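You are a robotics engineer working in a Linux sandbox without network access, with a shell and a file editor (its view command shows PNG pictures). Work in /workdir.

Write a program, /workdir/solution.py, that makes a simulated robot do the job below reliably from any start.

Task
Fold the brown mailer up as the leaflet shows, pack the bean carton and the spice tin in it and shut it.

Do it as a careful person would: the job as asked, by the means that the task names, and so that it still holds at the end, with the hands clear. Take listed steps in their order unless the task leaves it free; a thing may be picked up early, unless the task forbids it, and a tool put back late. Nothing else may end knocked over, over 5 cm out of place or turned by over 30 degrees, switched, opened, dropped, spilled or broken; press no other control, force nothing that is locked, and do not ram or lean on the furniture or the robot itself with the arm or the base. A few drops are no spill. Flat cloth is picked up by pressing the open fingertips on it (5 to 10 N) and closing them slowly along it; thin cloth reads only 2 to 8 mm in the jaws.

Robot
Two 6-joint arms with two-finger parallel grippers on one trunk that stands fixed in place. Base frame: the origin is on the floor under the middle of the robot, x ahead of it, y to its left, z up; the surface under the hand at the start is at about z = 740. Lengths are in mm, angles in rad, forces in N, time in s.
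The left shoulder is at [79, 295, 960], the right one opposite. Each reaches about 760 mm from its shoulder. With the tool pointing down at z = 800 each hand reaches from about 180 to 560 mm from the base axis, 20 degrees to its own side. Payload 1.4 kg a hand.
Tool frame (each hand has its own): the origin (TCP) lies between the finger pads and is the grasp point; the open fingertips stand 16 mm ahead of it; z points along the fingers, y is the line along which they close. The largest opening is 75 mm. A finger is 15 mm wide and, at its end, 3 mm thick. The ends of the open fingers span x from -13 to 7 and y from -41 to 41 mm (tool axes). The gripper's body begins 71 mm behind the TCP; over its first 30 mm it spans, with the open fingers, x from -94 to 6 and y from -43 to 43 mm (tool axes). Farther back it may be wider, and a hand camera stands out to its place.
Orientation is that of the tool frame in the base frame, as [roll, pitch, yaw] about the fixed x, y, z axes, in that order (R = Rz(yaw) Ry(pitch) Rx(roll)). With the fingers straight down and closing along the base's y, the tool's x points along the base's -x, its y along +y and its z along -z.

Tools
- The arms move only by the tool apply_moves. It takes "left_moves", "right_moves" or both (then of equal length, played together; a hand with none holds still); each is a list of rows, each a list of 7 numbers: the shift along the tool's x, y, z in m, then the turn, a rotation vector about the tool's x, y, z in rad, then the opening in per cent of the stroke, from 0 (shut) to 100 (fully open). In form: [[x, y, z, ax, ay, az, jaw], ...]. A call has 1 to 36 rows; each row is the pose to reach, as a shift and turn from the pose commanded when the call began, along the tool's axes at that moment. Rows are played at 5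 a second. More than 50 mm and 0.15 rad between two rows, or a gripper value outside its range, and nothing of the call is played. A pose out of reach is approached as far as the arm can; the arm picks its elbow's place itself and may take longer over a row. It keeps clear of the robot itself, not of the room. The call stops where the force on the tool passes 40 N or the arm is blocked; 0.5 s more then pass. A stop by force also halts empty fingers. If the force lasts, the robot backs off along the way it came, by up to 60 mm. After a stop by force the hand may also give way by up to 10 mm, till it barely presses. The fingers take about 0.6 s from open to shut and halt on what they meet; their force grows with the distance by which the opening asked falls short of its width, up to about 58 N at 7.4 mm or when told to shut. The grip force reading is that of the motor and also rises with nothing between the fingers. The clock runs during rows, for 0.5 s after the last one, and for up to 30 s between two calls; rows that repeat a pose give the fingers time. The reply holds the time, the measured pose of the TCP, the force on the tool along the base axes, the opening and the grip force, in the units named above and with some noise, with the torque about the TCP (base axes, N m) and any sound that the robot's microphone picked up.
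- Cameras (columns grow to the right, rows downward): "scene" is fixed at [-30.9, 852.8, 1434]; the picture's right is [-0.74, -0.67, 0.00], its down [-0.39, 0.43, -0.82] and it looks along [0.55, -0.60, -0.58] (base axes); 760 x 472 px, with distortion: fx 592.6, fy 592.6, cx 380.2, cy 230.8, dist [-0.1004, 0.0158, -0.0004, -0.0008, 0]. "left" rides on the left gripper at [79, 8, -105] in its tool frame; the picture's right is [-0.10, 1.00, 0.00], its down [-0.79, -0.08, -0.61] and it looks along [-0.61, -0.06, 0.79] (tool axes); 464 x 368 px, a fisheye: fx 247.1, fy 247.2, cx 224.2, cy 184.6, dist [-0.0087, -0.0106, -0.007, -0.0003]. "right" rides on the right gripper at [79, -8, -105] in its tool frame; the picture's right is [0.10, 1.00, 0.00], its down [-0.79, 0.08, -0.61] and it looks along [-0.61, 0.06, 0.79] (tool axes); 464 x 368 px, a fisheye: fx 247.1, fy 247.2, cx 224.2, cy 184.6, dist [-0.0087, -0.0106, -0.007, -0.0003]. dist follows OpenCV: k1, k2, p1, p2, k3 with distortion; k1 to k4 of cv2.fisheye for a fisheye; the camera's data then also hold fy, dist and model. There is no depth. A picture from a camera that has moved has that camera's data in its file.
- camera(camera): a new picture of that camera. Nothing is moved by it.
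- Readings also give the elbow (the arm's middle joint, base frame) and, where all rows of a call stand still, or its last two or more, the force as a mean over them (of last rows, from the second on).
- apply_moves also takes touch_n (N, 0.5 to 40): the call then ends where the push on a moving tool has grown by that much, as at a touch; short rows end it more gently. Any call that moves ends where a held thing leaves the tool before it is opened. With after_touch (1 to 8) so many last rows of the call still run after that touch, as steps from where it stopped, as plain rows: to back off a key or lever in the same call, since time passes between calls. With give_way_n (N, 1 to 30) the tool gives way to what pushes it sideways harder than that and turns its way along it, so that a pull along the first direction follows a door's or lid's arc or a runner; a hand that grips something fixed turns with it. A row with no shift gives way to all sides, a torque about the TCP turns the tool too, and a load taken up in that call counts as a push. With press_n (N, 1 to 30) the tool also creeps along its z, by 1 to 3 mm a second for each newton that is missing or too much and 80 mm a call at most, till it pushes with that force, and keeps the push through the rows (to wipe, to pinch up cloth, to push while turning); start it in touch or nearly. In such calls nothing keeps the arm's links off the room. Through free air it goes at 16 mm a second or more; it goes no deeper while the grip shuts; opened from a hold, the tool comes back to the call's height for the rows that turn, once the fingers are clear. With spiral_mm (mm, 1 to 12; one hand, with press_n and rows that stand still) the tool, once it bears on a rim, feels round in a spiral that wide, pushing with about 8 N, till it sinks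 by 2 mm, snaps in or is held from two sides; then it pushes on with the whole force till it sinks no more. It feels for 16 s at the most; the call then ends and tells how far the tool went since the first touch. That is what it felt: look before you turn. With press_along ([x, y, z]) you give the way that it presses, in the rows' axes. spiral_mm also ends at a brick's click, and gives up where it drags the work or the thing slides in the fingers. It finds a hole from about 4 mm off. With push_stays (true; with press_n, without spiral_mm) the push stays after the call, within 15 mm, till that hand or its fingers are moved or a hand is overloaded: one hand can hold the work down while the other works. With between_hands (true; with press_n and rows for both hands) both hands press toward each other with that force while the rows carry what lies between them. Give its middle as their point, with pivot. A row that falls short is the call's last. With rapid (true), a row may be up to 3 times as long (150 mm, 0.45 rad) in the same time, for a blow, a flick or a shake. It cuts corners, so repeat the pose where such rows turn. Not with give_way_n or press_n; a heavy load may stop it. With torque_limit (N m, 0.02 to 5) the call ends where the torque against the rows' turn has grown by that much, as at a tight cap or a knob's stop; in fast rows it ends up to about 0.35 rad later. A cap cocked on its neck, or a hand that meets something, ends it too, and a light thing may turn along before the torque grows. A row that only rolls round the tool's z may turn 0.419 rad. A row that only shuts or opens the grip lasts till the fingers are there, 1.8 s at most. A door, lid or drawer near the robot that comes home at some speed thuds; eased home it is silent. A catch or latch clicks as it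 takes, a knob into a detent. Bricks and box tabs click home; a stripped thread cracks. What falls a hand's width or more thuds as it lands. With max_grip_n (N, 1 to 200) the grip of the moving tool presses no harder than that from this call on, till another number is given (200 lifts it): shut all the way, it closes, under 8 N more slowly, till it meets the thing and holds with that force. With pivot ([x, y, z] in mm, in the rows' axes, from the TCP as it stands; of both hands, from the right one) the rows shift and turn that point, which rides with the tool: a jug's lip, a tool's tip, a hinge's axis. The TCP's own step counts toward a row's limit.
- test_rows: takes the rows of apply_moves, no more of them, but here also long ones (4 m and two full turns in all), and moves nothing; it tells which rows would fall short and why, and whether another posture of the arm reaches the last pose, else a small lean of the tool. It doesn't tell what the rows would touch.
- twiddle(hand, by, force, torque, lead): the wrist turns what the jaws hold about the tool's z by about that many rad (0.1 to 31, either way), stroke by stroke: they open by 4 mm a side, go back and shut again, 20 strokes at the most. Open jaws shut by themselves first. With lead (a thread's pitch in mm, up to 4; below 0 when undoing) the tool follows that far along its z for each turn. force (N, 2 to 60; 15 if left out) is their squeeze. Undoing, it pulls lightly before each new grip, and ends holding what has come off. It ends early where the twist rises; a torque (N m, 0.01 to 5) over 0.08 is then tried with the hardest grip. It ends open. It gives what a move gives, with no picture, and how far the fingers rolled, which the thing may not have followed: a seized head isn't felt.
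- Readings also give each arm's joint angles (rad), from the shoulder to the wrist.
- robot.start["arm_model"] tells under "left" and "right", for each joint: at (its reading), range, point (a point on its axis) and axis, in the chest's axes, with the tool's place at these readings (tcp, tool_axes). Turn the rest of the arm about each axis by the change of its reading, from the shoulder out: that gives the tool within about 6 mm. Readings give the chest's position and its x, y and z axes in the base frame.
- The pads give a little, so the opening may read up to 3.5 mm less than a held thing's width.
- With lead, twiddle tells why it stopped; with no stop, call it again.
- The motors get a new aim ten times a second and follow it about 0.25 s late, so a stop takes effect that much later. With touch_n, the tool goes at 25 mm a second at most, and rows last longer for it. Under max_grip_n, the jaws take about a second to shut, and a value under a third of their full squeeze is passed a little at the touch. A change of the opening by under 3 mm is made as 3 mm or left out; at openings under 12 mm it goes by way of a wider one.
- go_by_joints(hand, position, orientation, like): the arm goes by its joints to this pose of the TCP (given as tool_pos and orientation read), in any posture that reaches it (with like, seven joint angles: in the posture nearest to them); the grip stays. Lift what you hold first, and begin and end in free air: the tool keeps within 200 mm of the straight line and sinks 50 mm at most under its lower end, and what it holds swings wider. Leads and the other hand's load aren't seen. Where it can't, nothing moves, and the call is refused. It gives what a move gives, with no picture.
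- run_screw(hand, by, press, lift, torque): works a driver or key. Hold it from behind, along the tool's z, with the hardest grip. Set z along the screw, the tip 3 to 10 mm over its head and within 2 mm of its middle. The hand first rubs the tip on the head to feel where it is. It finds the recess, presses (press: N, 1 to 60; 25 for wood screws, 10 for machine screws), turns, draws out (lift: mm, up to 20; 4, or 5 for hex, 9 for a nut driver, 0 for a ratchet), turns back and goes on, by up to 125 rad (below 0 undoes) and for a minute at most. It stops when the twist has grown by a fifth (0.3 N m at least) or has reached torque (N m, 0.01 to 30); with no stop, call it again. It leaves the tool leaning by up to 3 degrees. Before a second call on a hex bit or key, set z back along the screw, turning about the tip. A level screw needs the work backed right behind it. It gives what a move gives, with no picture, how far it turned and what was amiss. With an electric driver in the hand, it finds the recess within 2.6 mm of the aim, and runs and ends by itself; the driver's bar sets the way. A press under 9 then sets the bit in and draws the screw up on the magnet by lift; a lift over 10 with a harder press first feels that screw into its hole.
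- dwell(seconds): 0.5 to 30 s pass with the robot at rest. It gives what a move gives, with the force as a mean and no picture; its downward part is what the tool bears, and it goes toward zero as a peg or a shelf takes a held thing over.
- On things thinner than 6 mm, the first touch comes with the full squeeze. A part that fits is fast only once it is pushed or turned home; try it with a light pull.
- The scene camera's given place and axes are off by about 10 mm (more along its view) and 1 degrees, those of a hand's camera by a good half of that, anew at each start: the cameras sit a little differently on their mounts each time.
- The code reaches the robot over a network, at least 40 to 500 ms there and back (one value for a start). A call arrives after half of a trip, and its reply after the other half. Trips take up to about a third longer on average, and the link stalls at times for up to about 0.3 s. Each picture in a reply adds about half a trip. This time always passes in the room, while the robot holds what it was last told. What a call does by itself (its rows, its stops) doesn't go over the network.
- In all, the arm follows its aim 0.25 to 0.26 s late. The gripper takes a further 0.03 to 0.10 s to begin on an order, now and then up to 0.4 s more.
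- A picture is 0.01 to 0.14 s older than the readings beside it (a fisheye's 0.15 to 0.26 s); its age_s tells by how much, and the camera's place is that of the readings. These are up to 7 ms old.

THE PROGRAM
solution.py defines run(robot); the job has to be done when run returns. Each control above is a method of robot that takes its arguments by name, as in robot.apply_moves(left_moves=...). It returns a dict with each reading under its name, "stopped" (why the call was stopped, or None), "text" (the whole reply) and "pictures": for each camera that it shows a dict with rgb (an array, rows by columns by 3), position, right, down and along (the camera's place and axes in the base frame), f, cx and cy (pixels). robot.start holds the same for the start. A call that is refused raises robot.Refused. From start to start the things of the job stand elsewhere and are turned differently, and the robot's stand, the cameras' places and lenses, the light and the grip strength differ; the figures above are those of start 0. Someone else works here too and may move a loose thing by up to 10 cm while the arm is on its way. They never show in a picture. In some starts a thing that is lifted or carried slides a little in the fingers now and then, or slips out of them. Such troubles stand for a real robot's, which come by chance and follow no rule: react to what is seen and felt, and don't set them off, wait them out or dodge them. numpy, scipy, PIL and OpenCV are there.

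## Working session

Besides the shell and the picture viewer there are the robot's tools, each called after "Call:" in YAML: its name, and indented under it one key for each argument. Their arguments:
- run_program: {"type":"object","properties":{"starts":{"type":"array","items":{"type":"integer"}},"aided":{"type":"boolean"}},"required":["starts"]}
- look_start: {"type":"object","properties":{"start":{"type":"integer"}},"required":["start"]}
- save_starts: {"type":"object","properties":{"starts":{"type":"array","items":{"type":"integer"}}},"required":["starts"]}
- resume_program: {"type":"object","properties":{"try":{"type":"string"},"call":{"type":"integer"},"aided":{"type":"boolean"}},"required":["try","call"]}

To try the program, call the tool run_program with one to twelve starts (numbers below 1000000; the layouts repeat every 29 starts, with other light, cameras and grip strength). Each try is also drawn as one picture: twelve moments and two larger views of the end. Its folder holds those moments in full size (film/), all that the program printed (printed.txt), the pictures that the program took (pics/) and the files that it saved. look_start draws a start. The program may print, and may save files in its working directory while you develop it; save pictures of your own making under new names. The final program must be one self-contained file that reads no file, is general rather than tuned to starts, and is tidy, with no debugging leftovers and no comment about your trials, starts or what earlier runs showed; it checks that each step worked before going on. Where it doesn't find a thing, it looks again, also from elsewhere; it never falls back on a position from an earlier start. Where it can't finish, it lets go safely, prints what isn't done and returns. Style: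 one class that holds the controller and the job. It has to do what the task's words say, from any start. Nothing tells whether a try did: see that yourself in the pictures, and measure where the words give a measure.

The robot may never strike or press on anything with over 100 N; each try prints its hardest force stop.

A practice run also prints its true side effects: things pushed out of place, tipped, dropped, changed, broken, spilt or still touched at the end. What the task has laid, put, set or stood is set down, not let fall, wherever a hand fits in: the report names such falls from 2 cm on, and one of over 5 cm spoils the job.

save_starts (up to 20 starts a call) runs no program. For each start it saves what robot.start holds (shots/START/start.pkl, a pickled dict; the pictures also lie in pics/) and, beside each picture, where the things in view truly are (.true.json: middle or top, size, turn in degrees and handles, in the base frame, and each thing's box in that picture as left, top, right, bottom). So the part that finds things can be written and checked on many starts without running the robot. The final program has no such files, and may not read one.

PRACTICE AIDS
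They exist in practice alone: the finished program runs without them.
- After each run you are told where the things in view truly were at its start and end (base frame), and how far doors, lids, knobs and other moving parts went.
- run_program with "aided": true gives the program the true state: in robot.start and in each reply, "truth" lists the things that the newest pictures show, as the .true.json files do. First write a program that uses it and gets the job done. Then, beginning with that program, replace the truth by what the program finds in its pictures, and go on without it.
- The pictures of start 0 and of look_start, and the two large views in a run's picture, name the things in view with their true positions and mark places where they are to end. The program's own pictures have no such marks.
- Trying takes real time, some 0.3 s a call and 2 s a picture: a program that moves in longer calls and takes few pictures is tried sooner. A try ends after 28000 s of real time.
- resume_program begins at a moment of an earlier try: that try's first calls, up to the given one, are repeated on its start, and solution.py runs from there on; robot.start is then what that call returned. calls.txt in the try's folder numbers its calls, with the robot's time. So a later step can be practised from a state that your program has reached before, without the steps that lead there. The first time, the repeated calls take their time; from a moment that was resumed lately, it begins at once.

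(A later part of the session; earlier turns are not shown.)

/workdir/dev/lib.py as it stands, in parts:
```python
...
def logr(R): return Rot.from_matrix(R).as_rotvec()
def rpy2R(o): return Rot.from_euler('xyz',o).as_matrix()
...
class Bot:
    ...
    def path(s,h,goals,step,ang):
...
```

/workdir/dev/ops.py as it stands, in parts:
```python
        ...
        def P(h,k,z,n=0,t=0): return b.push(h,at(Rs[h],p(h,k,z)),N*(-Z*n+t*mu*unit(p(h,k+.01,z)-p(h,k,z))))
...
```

```bash
cd /workdir; cat > tmp/t.py <<'E'
import sys; sys.path.insert(0,'/workdir/dev')
from ops import *
L=pickle.load(open('/workdir/runs/073_start12/log.pkl','rb'))
am=L[0][2]['arm_model']; print(am['right'])
a2=pickle.load(open('/workdir/shots/3/start.pkl','rb'))['arm_model']; print(a2['right'])
for h in ('right','left'):
    k=Kin(am[h]); E=[]
    for n,kw,r,c in L:
        if h+'_tool_pos' in r:
            M=k.fk(np.array(r[h+'_joint angles'])[J]); Tr=T(rpy2R(r[h+'_orientation']),r[h+'_tool_pos']); E.append(np.r_[Tr[:3,3]-M[:3,3],np.degrees(logr(Tr[:3,:3]@M[:3,:3].T))])
    E=np.array(E); print(h,E.mean(0),E.std(0),np.abs(E).max(0))
print(L[-1][2]['text']); print(np.array(L[-1][1]['right_moves'])[:,:6]*[1000,1000,1000,57,57,57])
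E
python tmp/t.py
```

```text
{'at': [-0.56409, 0.10437, 0.0, 1.82753, 1.21876, 1.57813, -0.55624], 'range': [[-2.58309, 3.01942], [-1.53589, 2.05949], [0.0, 0.0], [0.03491, 3.05433], [-1.53589, 1.53589], [0.03491, 3.10669], [-2.05949, 2.05949]], 'point': [[60.0, -300.0, -40.9], [76.9, -310.7, 0.0], [76.9, -310.7, 0.0], [100.2, -325.4, 262.6], [311.8, -459.3, 232.1], [344.5, -480.1, 157.8], [310.8, -459.0, 122.8]], 'axis': [[0.0, 0.0, 1.0], [0.5347, 0.845, 0.0], [0.0, 0.0, 0.0], [0.5347, 0.845, 0.0], [0.5347, 0.845, 0.0], [-0.845, 0.5347, 0.0091], [-0.0117, -0.0013, -0.9999]], 'slides': [False, False, False, False, False, False, False], 'tcp': [265.2, -458.8, -7.7], 'tool_axes': [[-0.9999, 0.0079, 0.0117], [0.0079, 1.0, -0.0014], [-0.0117, -0.0013, -0.9999]]}
{'at': [0.49131, 0.185, 0.0, 1.64253, 1.30708, 1.56382, 0.48311], 'range': [[-2.58309, 3.01942], [-1.53589, 2.05949], [0.0, 0.0], [0.03491, 3.05433], [-1.53589, 1.53589], [0.03491, 3.10669], [-2.05949, 2.05949]], 'point': [[60.0, -300.0, -40.9], [77.6, -290.5, 0.0], [77.6, -290.5, 0.0], [120.4, -267.6, 259.5], [342.8, -148.7, 255.3], [378.1, -129.8, 181.6], [343.4, -148.1, 146.0]], 'axis': [[0.0, 0.0, 1.0], [-0.4718, 0.8817, 0.0], [0.0, 0.0, 0.0], [-0.4718, 0.8817, 0.0], [-0.4718, 0.8817, 0.0], [-0.8817, -0.4717, -0.007], [0.0029, 0.0094, -1.0]], 'slides': [False, False, False, False, False, False, False], 'tcp': [299.8, -147.2, 14.9], 'tool_axes': [[-1.0, -0.0081, -0.003], [-0.0081, 0.9999, 0.0093], [0.0029, 0.0094, -1.0]]}
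right [ 0.03  0.11  0.1   0.01 -0.    0.  ] [0.28 0.3  0.24 0.05 0.05 0.06] [0.74 0.78 0.65 0.14 0.14 0.16]
left [-0.05 -0.05  0.01 -0.01 -0.02 -0.01] [0.31 0.24 0.27 0.05 0.06 0.06] [0.83 0.61 0.68 0.13 0.15 0.14]
t: 239.8
left_tool_pos: [333.2, 86.5, 758.0]
left_orientation: [-3.112, 0.321, -2.899]
left_wrist_force: [-0.3, 0.7, 1.5]
left_torque: [0.02, -0.02, 0.01]
left_finger_gap: 0.0
left_grip_force: 41.9
left_joint angles: [0.679, 0.518, 0.0, 2.129, 0.271, 1.806, 0.89]
left_elbow: [177.0, 204.9, 1188.9]
right_tool_pos: [354.1, -51.0, 758.8]
right_orientation: [-3.14, 0.693, -2.925]
right_wrist_force: [-2.4, -1.7, 7.6]
right_torque: [-0.04, 0.0, -0.02]
right_finger_gap: 0.4
right_grip_force: 1.3
right_joint angles: [0.808, 0.51, 0.0, 2.318, -0.288, 1.937, 0.478]
right_elbow: [162.9, -192.0, 1190.0]
left joints allow a turn about the tool's z of: [0.524, -1.047]
right joints allow a turn about the tool's z of: [1.571, -2.618]
chest position: [-0.2, 0.0, 959.8]
chest axes: [[1.0, 0.0, 0.0001], [0.0, 1.0, 0.0], [-0.0001, 0.0, 1.0]]
stops so far: 1, the hardest at 40 N
stopped in row 6 (right hand): the force on the tool passed its limit at 40 N (the readings are from after the stop); the commanded pose is now the measured one
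[[ -2.82   1.12   1.63   0.     0.03   0.  ]
 [ -2.82   1.12   1.63   0.     0.03   0.  ]
 [ -7.21  11.7    1.23  -2.51  -0.65   1.31]
 [-11.8   22.57   0.29  -5.12  -1.31   2.6 ]
 [-16.31  33.06  -1.14  -7.67  -1.92   3.79]
 [-16.31  33.06  -1.14  -7.67  -1.92   3.79]]
```

```bash
cd /workdir; cat > tmp/t.py <<'E'
import sys; sys.path.insert(0,'/workdir/dev')
from ops import *
np.set_printoptions(precision=2,suppress=True)
rows=[]
seen=set()
for run in ('073','072','069'):
  L=pickle.load(open(glob.glob('/workdir/runs/%s*/log.pkl'%run)[0],'rb')); am=L[0][2]['arm_model']
  for h in ('right','left'):
    k=Kin(am[h]); pq=None; pc=None
    for i,(n,kw,r,c) in enumerate(L):
        if h+'_tool_pos' not in r: continue
        q=np.array(r[h+'_joint angles'])[J]; Tr=T(rpy2R(r[h+'_orientation']),r[h+'_tool_pos'])
        qm,_=k.ik(Tr,q); qc,e=k.ik(c[h],q)
        key=(h,tuple(q))
        if n=='apply_moves' and h+'_moves' in kw and not r['stopped'] and key not in seen and Tr[2,3]>790 and np.linalg.norm(r[h+'_wrist_force'])<4:
            seen.add(key)
            R_=kw[h+'_moves']; P=[pc]+[pc@T(rv(x[3:6]),np.array(x[:3])*1000) for x in R_]; Qs=[qc]
            for G in P[::-1][1:]: Qs.append(k.ik(G,Qs[-1])[0])
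            Qs=np.array(Qs[::-1]); s=np.zeros(6); pos=Qs[0].copy(); db=np.radians([.3,.3,.3,1,1,1])
            for x in Qs: pos=np.clip(pos,x-db,x+db)
            rows.append((h,(Qs[-1]-pos)/db,np.degrees(qc-qm),np.degrees(q)))
        pc=c[h]
for h in ('right','left'):
    S=np.array([r[1] for r in rows if r[0]==h]);E=np.array([r[2] for r in rows if r[0]==h]); print(h,len(S))
    for j in range(6):
        p,m=E[S[:,j]>.95,j],E[S[:,j]<-.95,j]; print(j+1,'+ %.2f±%.2f (%d)  - %.2f±%.2f (%d)'%(p.mean(),p.std(),len(p),m.mean(),m.std(),len(m)))
E
python tmp/t.py 2>&1 | grep -v Warn
```

```text
  p,m=E[S[:,j]>.95,j],E[S[:,j]<-.95,j]; print(j+1,'+ %.2f±%.2f (%d)  - %.2f±%.2f (%d)'%(p.mean(),p.std(),len(p),m.mean(),m.std(),len(m)))
  ret = ret.dtype.type(ret / rcount)
  ret = _var(a, axis=axis, dtype=dtype, out=out, ddof=ddof,
  arrmean = um.true_divide(arrmean, div, out=arrmean,
  ret = ret.dtype.type(ret / rcount)
right 37
1 + 0.09±0.17 (16)  - -0.05±0.09 (12)
2 + 0.29±0.15 (13)  - -0.34±0.21 (17)
3 + 0.12±0.21 (10)  - -0.20±0.24 (19)
4 + 1.32±0.72 (18)  - -0.41±0.72 (8)
5 + 0.32±1.15 (12)  - -1.03±0.55 (9)
6 + 0.64±0.48 (15)  - -0.91±0.32 (10)
left 8
1 + 0.00±0.00 (1)  - -0.07±0.02 (2)
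2 + 0.39±0.00 (1)  - -0.52±0.22 (3)
3 + 0.22±0.00 (1)  - -0.25±0.18 (2)
4 + 1.72±0.44 (4)  - nan±nan (0)
5 + 2.06±0.00 (1)  - -0.54±0.59 (3)
6 + 0.51±0.26 (2)  - -1.09±0.30 (2)
```

```bash
cd /workdir; ls; ls dev; wc -l dev/*.py; cat solution.py
```

```text
dev
pics
runs
shots
solution.py
start0
tmp
__pycache__
bot2.py
bot3.py
box.py
cal.py
coll.py
lib.py
mont.py
ops.py
spheres.npy
vis.py
   63 dev/bot2.py
   49 dev/bot3.py
   65 dev/box.py
   56 dev/cal.py
   20 dev/coll.py
  161 dev/lib.py
   15 dev/mont.py
  239 dev/ops.py
   38 dev/vis.py
  706 total
import sys; sys.path.insert(0,'/workdir/dev')
from ops import *
def run(robot):
    b=resume3(robot,'061',112); b.fix['right'][2,3]=2.6; b.fix['left'][2,3]=1.3
    Rp=PL(-55); b.pinw=lambda F=(0,0,-20): W(Rp,[0,-36,2],F)
    press_wall(b,1,141,152,lambda a:np.interp(a,[70,150],[57,20]))
    b.do(work=[W(PL(50),[0,150,70])]); pin_up(b,20); b.do(pin=[W(Rp,[0,-170,40])]); b.st('free'); b.retrack(); b.save()
    b.pic('scene')
    b.do(work=[W(PL(30,30),[0,190,170]),W(PL(10,45),[0,170,280]),W(PL(0,45),[0,0,280]),W(PL(0,40),[20,5,150]),W(PL(0,40),[20,14,50])]); b.st('over')
    b.swap=True; X=22
    pin_down(b,PL(0,40),(20,16),N=26); b.retrack(); b.save()
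    b.do(work=W(PL(0,20),[X,-139,40]))
    flift(b,PL(0,20),(X,-129),(0,1),(0,-61.6,0),(-1,0,0),15,5.5,30,pz=26,tries=5); b.save()
    a0=b.ang()['front']
    if a0<5: return
    w=fsw(a0,X); R=w.R; b.do(work=[W(R,w.p+[0,-10,1]),W(R,w.p+[0,2,0])],step=8,hold=1); b.st('in')
    for grp in (np.r_[a0,a0,np.arange(a0+6,50,6)],np.arange(52,91,7),np.arange(96,121,6),(127,134,134)):
        ws=[fsw(a,X) for a in grp]
        b.do(work=ws,pin=[b.pinw(-w.F*[.6,.6,0]-Z*np.interp(a,[60,120],[26,18])) for w,a in zip(ws,grp)]); b.st('%d'%grp[-1])
    press_wall(b,-1,136,149,lambda a:np.interp(a,[20,90,145],[0,35,48]),X=X,t=15,r=55)
    b.pic('scene'); b.save()
```

```bash
cd /workdir; cat dev/lib.py dev/bot2.py dev/bot3.py
```

```text
import numpy as np, pickle, time, cv2
from scipy.spatial.transform import Rotation as Rot
np.set_printoptions(precision=2,suppress=True,linewidth=160)
A=lambda *a: np.array(a,float)
def unit(v): v=np.asarray(v,float); return v/np.linalg.norm(v)
def rv(v): return cv2.Rodrigues(np.asarray(v,float))[0]
def logr(R): return Rot.from_matrix(R).as_rotvec()
def rpy2R(o): return Rot.from_euler('xyz',o).as_matrix()
def R2rpy(R): return Rot.from_matrix(R).as_euler('xyz')
def Rz(d): return rv([0,0,np.radians(d)])
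def Rx(d): return rv([np.radians(d),0,0])
def Ry(d): return rv([0,np.radians(d),0])
DOWN=np.diag([-1.,1,-1])
def T(R=None,p=None):
    M=np.eye(4)
    if R is not None: M[:3,:3]=R
    if p is not None: M[:3,3]=p
    return M
inv=np.linalg.inv
def tool(z,x):
    z=unit(z); x=np.asarray(x,float); x=unit(x-z*(x@z)); return np.c_[x,np.cross(z,x),z]
J=[0,1,3,4,5,6]
class Kin:
    def __init__(s,m,chest=(0,0,960)):
        s.at=np.array(m['at'])[J]; s.rng=np.array(m['range'])[J]
        s.pt=np.array(m['point'])[J]+chest; s.ax=np.array([unit(m['axis'][j]) for j in J])
        U,_,V=np.linalg.svd(np.array(m['tool_axes']).T)
        s.T0=T(U@V,np.array(m['tcp'])+chest)
    def fk(s,q,jac=False,links=False):
        M=np.eye(4); ax=[];pt=[];L=[]
        for i in range(6):
            ax.append(M[:3,:3]@s.ax[i]); pt.append(M[:3,:3]@s.pt[i]+M[:3,3])
            R=rv(s.ax[i]*(q[i]-s.at[i])); M=M@T(R,s.pt[i]-R@s.pt[i])
        M=M@s.T0
        if links: return M,np.array(pt),np.array(ax)
        if not jac: return M
        ax=np.array(ax);pt=np.array(pt)
        return M,np.r_[np.cross(ax,M[:3,3]-pt).T,ax.T]
    def ik(s,G,q=None,n=60):
        if q is None:
            q=A(0,.7,1.4,1.,1.57,0)
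            d=G[:2,3]-s.pt[0,:2]; q[0]=np.arctan2(d[1],d[0])*s.ax[0,2]
        q=q.copy(); W=A(1,1,1,200,200,200)
        for i in range(n):
            M,Jm=s.fk(q,True); e=np.r_[G[:3,3]-M[:3,3],logr(G[:3,:3]@M[:3,:3].T)]*W
            if np.linalg.norm(e)<.05: break
            Jm=Jm*W[:,None]
            dq=np.linalg.solve(Jm.T@Jm+25*np.eye(6),Jm.T@e); dq*=min(1,.4/np.abs(dq).max())
            q=np.clip(q+dq,s.rng[:,0],s.rng[:,1])
        return q,np.linalg.norm(e)
def project(pic,Pc):
    Pc=np.asarray(Pc,float); d=pic['dist']
    if pic['model']=='fisheye':
        r=np.hypot(Pc[...,0],Pc[...,1])+1e-9; th=np.arctan2(r,Pc[...,2]); t2=th*th
        k=th*(1+t2*(d[0]+t2*(d[1]+t2*(d[2]+t2*d[3]))))/r
        return np.stack([pic['f']*k*Pc[...,0]+pic['cx'],pic['fy']*k*Pc[...,1]+pic['cy']],-1)
    x=Pc[...,0]/Pc[...,2];y=Pc[...,1]/Pc[...,2];r2=x*x+y*y;k=1+r2*(d[0]+r2*(d[1]+r2*d[4]))
    return np.stack([pic['f']*(x*k+2*d[2]*x*y+d[3]*(r2+2*x*x))+pic['cx'],pic['fy']*(y*k+d[2]*(r2+2*y*y)+2*d[3]*x*y)+pic['cy']],-1)
def rays(pic,uv):
    uv=np.asarray(uv,float); x=(uv[...,0]-pic['cx'])/pic['f'];y=(uv[...,1]-pic['cy'])/pic['fy'];d=pic['dist']
    if pic['model']=='fisheye':
        td=np.hypot(x,y)+1e-9; th=td.copy()
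        for _ in range(8): t2=th*th; th=td/(1+t2*(d[0]+t2*(d[1]+t2*(d[2]+t2*d[3]))))
        return np.stack([np.sin(th)*x/td,np.sin(th)*y/td,np.cos(th)],-1)
    a,b=x.copy(),y.copy()
    for _ in range(8):
        r2=a*a+b*b;k=1+r2*(d[0]+r2*(d[1]+r2*d[4]))
        a,b=(x-2*d[2]*a*b-d[3]*(r2+2*a*a))/k,(y-d[2]*(r2+2*b*b)-2*d[3]*a*b)/k
    v=np.stack([a,b,np.ones_like(a)],-1); return v/np.linalg.norm(v,axis=-1,keepdims=True)
def camT(pic):
    U,_,V=np.linalg.svd(np.c_[pic['right'],pic['down'],pic['along']]); return T(U@V,pic['position'])
def xf(M,P): return np.asarray(P,float)@M[:3,:3].T+M[:3,3]
class Bot:
    def __init__(s,robot):
        s.r=robot; s.last=robot.start; s.log=[]; s.truth={}; s.n=0
        if 'arm_model' in robot.start: am=robot.start['arm_model']
        else: am=pickle.load(open('/workdir/shots/0/start.pkl','rb'))['arm_model']
        s.kin={h:Kin(am[h]) for h in ('left','right')}
        s.cmd={h:s.pose(h) for h in s.kin}; s.jaw={h:min(100,s.last[h+'_finger_gap']/.75) for h in s.kin}
        s.note(robot.start,'start',{})
    def note(s,r,name,kw):
        for t in r.get('truth',[]) or []: s.truth[t['name'].replace('brown mailer ','')]=t
        if 't' in r: s.last=r
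        s.log.append((name,kw,r,{h:s.cmd[h].copy() for h in s.cmd}))
    def call(s,name,**kw):
        r=getattr(s.r,name)(**kw); s.n+=1; s.note(r,name,kw); return r
    def save(s,n='log.pkl'): pickle.dump(s.log,open(n,'wb'))
    def pose(s,h): return T(rpy2R(s.last[h+'_orientation']),s.last[h+'_tool_pos'])
    def q(s,h): return np.array(s.last[h+'_joint angles'])[J]
    def force(s,h): return np.array(s.last.get(h+'_mean force',s.last[h+'_wrist_force']))
    def pic(s,c): return s.call('camera',camera=c)['pictures'][c]
    def dwell(s,t=.5): return s.call('dwell',seconds=t)
    def joint(s,h,G):
        r=s.call('go_by_joints',hand=h,position=list(G[:3,3]),orientation=list(R2rpy(G[:3,:3]))); s.cmd[h]=G.copy(); s.log[-1][3][h]=G.copy(); return r
    def path(s,h,goals,step,ang):
        out=[];cur=s.cmd[h];j=s.jaw[h]
        for g in goals:
            if isinstance(g,tuple): G,j2=g
            else: G,j2=g,j
            if G is None: G=cur
            w=logr(cur[:3,:3].T@G[:3,:3]); d=G[:3,3]-cur[:3,3]
            n=max(1,int(np.ceil(max(np.linalg.norm(d)/step,np.linalg.norm(w)/ang)-1e-6)))
            for i in range(1,n+1): out.append((T(cur[:3,:3]@rv(w*i/n),cur[:3,3]+d*i/n),j+(j2-j)*i/n))
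            cur=G;j=j2
        return out
    def move(s,left=None,right=None,step=30,ang=.14,hold=0,**kw):
        P={h:s.path(h,g if isinstance(g,list) else [g],step,ang) for h,g in (('left',left),('right',right)) if g is not None}
        n=max(len(p) for p in P.values())+hold
        for h in P: P[h]+=[P[h][-1]]*(n-len(P[h]))
        for k in range(0,n,36):
            a={}
            for h in P:
                C=inv(s.cmd[h]); a[h+'_moves']=[[*((C@G)[:3,3]/1000),*logr((C@G)[:3,:3]),float(np.clip(j,0,100))] for G,j in P[h][k:k+36]]
                a[h+'_moves']=[[float(x) for x in r] for r in a[h+'_moves']]
            r=s.call('apply_moves',**a,**kw)
            for h in P:
                seg=P[h][k:k+36]
                if r['stopped']:
                    pts=[s.cmd[h]]+[G for G,_ in seg]; m=s.pose(h); best=None
                    for a0,b0 in zip(pts,pts[1:]):
                        d=b0[:3,3]-a0[:3,3]; t=np.clip((m[:3,3]-a0[:3,3])@d/max(d@d,1e-9),0,1); p=a0[:3,3]+t*d; e=np.linalg.norm(p-m[:3,3])
                        if best is None or e<best[0]: best=(e,T(a0[:3,:3]@rv(t*logr(a0[:3,:3].T@b0[:3,:3])),p))
                    s.cmd[h]=best[1]
                else: s.cmd[h]=seg[-1][0]
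                s.jaw[h]=seg[-1][1]
            s.log[-1]=s.log[-1][:3]+({h:s.cmd[h].copy() for h in s.cmd},)
            extra=[l for l in r['text'].split('\n') if not l.startswith(('t:','left_','right_','chest','left joints','right joints','stops so far'))]
            if extra: print('  [%d]'%s.n,[e[:110] for e in extra])
            if 'out of reach' in r['text']: s.save(); raise RuntimeError(r['text'][r['text'].find('out of reach')-12:][:400])
            if r['stopped']:
                if 'touch_n' not in kw: s.save(); raise RuntimeError(r['stopped'])
                break
        return r
    def by(s,h,d): return T(s.cmd[h][:3,:3],s.cmd[h][:3,3]+d)
    def show(s,tag='',hands=('left','right')):
        o='[%d] %s'%(s.n,tag)
        for h in hands: o+=' %s p%s e%s F%s'%(h[0],np.round(s.pose(h)[:3,3],1),np.round(s.pose(h)[:3,3]-s.cmd[h][:3,3],1),np.round(s.force(h),1))
        print(o)
    def angles(s):
        m=s.truth.get('brown mailer',{})
        print('   ',m.get('centre'),m.get('yaw'),m.get('tilt'),{''.join(w[0] for w in n.split()):t['now'] for n,t in s.truth.items() if 'now' in t and abs(t['now'])>0.5})
def aim(az,tilt,roll=0):
    """fingers point to azimuth az, tilted from straight down; roll 0: camera side below/behind"""
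    return Rz(az)@Ry(-tilt)@DOWN@Rz(roll)
TIP=A(5,0,16)
def at(R,p,pt=TIP): return T(R,np.asarray(p,float)-R@pt)
def boxT(b):
    m=b.truth['brown mailer']; return T(Rz(m['yaw']),[*m['centre'][:2],740])
def tip(b,h,pt=TIP): return xf(b.pose(h),pt)
import glob
def resume(robot,run,call):
    L=pickle.load(open(glob.glob('/workdir/runs/%s*/log.pkl'%run)[0],'rb'))[:call+1]
    assert len(L)==call+1
    b=Bot.__new__(Bot); b.r=robot; b.truth={}; b.n=call; b.log=[]
    b.kin={h:Kin(L[0][2]['arm_model'][h]) for h in ('left','right')}; b.jaw={'left':100,'right':100}
    for n,kw,r,c in L:
        b.cmd=c; b.note(r,n,kw)
        for h in b.jaw:
            if h+'_moves' in kw: b.jaw[h]=kw[h+'_moves'][-1][6]
    b.cmd={h:c[h].copy() for h in c}
    return b
from cal import *
Z=A(0,0,1)
class Bot2(Bot):
    def setup(s):
        st=s.log[0][2]
        s.cal={h:Cal(s.kin[h],inv(T(rpy2R(st[h+'_orientation']),st[h+'_tool_pos']))@camT(st['pictures'][h])) for h in s.kin}
        s.fix={h:np.eye(4) for h in s.kin}
    def tocmd(s,h,G):
        G=inv(s.fix[h])@G; q,e=s.kin[h].ik(G,s.q(h))
        if e>1: q,e=s.kin[h].ik(G)
        if e>1: print('   unreachable',h,G[:3,3],round(e,1),q)
        return s.kin[h].fk(q-s.cal[h].dq)@inv(s.kin[h].fk(q))@G
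    def true(s,h): return s.fix[h]@s.cal[h].true(s.pose(h),s.q(h))
    def goal(s,h):
        q,e=s.kin[h].ik(s.cmd[h],s.q(h)); return s.fix[h]@s.cal[h].true(s.cmd[h],q)
    def go(s,left=None,right=None,**kw):
        a={}
        for h,g in (('left',left),('right',right)):
            if g is None: continue
            cv=lambda G: None if G is None else s.tocmd(h,s.M@G)
            a[h]=[(cv(x[0]),x[1]) if isinstance(x,tuple) else cv(x) for x in (g if isinstance(g,list) else [g])]
        return s.move(**a,**kw)
    def jump(s,h,G): return s.joint(h,s.tocmd(h,s.M@G))
    def loc(s,h,pt=TIP): return xf(inv(s.M)@s.true(h),pt)
    def lgoal(s,h): return inv(s.M)@s.goal(h)
    def lby(s,h,d): return T(None,d)@s.lgoal(h)
    def lf(s,h): return s.M[:3,:3].T@s.force(h)
    def cam(s,h,pic): return s.fix[h]@s.cal[h].cam(pic,s.q(h))
    def look(s,h,pt=TIP,fix=False):
        pic=s.pic(h); C,k,e=fit_flat(pic,inv(s.cam(h,pic))@s.M,wins=(12,6,3,3))
        tool=inv(C)@inv(twist(s.cal[h].mx)@s.cal[h].nominal)
        d=xf(tool,pt)-s.loc(h,pt)
        if fix: s.fix[h]=T(None,s.M[:3,:3]@d)@s.fix[h]
        return xf(tool,pt),d,k
    def calibrate(s):
        M=boxT(s); obs={h:[] for h in s.kin}; op={h:[] for h in s.kin}; s.M=np.eye(4)
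        for h,sg in (('left',1),('right',-1)):
            home=s.cmd[h].copy()
            for p,az,tl in [((330,100,930),-20,-5),((400,60,860),-90,0),((300,20,850),0,10),((420,100,870),20,-15),((350,30,880),-70,-5)]:
                s.joint(h,T(aim(sg*az,tl),A(*p)*[1,sg,1])); s.move(**{h:(None,100)},hold=2); pic=s.pic(h)
                C,k,e=fit_flat(pic,inv(camT(pic))@M,wins=(36,24,12,6,3,3)); op[h].append(pic)
                if k>120: obs[h].append((pic,s.q(h),C,flat_info(pic,C)))
            s.joint(h,T(aim(0,0),[300,sg*280,900]))
        s.M,r=bundle(s.cal,obs,{h:mount_obs(op[h],s.cal[h].nominal) for h in s.kin},M)
        for h in s.kin: print(h,len(obs[h]),np.degrees(s.cal[h].dq),s.cal[h].mx)
        print((inv(M)@s.M)[:3,3])
    def note(s,r,name,kw):
        Bot.note(s,r,name,kw)
    def save(s):
        Bot.save(s); pickle.dump((s.cal,s.M,s.fix),open('state.pkl','wb'))
def resume2(robot,run,call):
    b=resume(robot,run,call); b.__class__=Bot2
    b.cal,b.M,b.fix=pickle.load(open(glob.glob('/workdir/runs/%s*/state.pkl'%run)[0],'rb')); return b
def la(az,tilt=0,roll=0):
    """orientation in the box frame; az 90 = fingers lean to the back, camera on the front side"""
    return aim(az,tilt,roll)
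KQ=A(300,330,330,16,16,9)
def _push(s,h,G,F,pt=TIP):
    """pose to command so that the point pt of the tool at G pushes with F (box frame)"""
    W=s.M@G; q,e=s.kin[h].ik(W,s.q(h)); M,Jm=s.kin[h].fk(q,True); F=s.M[:3,:3]@np.asarray(F,float)
    tau=Jm.T@np.r_[F,np.cross(W[:3,:3]@pt,F)]/1000
    return inv(s.M)@s.kin[h].fk(q+tau/KQ)@inv(M)@W
Bot2.push=_push
from bot2 import *
import box as BX
SM=np.diag([-1.,1,1,1]); ST=np.diag([1.,-1,1,1])
cs=lambda a:(np.cos(np.radians(a)),np.sin(np.radians(a)))
NAMES={'front wall':'front','back wall':'back','lid':'lid','tuck flap':'tuck'}
for s,S in (('right','R'),('left','L')):
    for a,c in (('front ear','fear'),('back ear','bear'),('lid wing','wing'),('outer wall','outer'),('wall top','top'),('inner wall','inner')): NAMES[s+' '+a]=c+S
class W:
    def __init__(s,R,p,F=None,jaw=None,pt=TIP): s.R,s.p,s.F,s.jaw,s.pt=R,A(*p),F,jaw,A(*pt); s.G=at(R,p,s.pt)
class Bot3(Bot2):
    side=1
    def hand(s,role): return ('right','left')[(role=='pin')^(s.side<0)]
    def conv(s,h,w):
        G,F,pt=w.G,w.F,w.pt
        if s.side<0: G=SM@G@ST; pt=pt*[1,-1,1]; F=None if F is None else A(*F)*[-1,1,1]
        if F is not None: G=s.push(h,G,F,pt)
        return G if w.jaw is None else (G,w.jaw)
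    def do(s,work=None,pin=None,**kw):
        a={}
        for role,ws in (('work',work),('pin',pin)):
            if ws is not None: h=s.hand(role); a[h]=[s.conv(h,w) for w in (ws if isinstance(ws,list) else [ws])]
        return s.go(**a,**kw)
    def hop(s,role,w): h=s.hand(role); G=s.conv(h,w); return s.jump(h,G[0] if isinstance(G,tuple) else G)
    def ang(s): return {NAMES[n]:t['now'] for n,t in s.truth.items() if n in NAMES}
    def tM(s):
        t=s.truth['brown mailer']; return T(Rz(t['yaw']),[*t['centre'][:2],740])
    def retrack(s):
        if not hasattr(s,'off'):
            t=[t for t in s.log[0][2]['truth'] if t['name']=='brown mailer'][0]; s.off=s.M0@inv(T(Rz(t['yaw']),[*t['centre'][:2],740]))
        s.M=s.off@s.tM()
    def st(s,tag='',role='work',pt=TIP):
        h=s.hand(role); m=s.truth['brown mailer']; k=A(s.side,1,1)
        print('[%d]'%s.n,tag,(s.loc(h,pt*[1,s.side,1])*k).round(1),(s.lf(h)*k).round(1),'|',*[int(x) for x in m['centre']],m['yaw'],m['tilt'] or '',' '.join('%s=%.0f'%(n,a) for n,a in s.ang().items() if abs(a)>1))
    def save(s):
        Bot.save(s); pickle.dump((s.cal,s.M0,s.fix),open('state.pkl','wb'))
def resume3(robot,run,call):
    b=resume2(robot,run,call); b.__class__=Bot3; b.M0=b.M.copy(); b.fix={h:np.eye(4) for h in b.fix}; b.retrack(); return b
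def chk(tag,M,ang,work=None,pin=None,side=1):
    o=''
    Gs={}
    for role,w in (('work',work),('pin',pin)):
        if w is None: continue
        h=('right','left')[(role=='pin')^(side<0)]; G=w.G if side>0 else SM@w.G@ST; Gs[h]=G
        a=ang if side>0 else {k[:-1]+{'R':'L','L':'R'}.get(k[-1],k[-1]):v for k,v in ang.items()}
        r=BX.check(h,G,w.jaw or 0,a,M); o+='  %s: %s'%(role,r) if r else ''
    if len(Gs)==2:
        g=BX.gap(Gs['left'],Gs['right'],M,*([pin.jaw or 0,work.jaw or 0][::side]))
        if g<25: o+='  GAP %d'%g
    print(tag,o)
```

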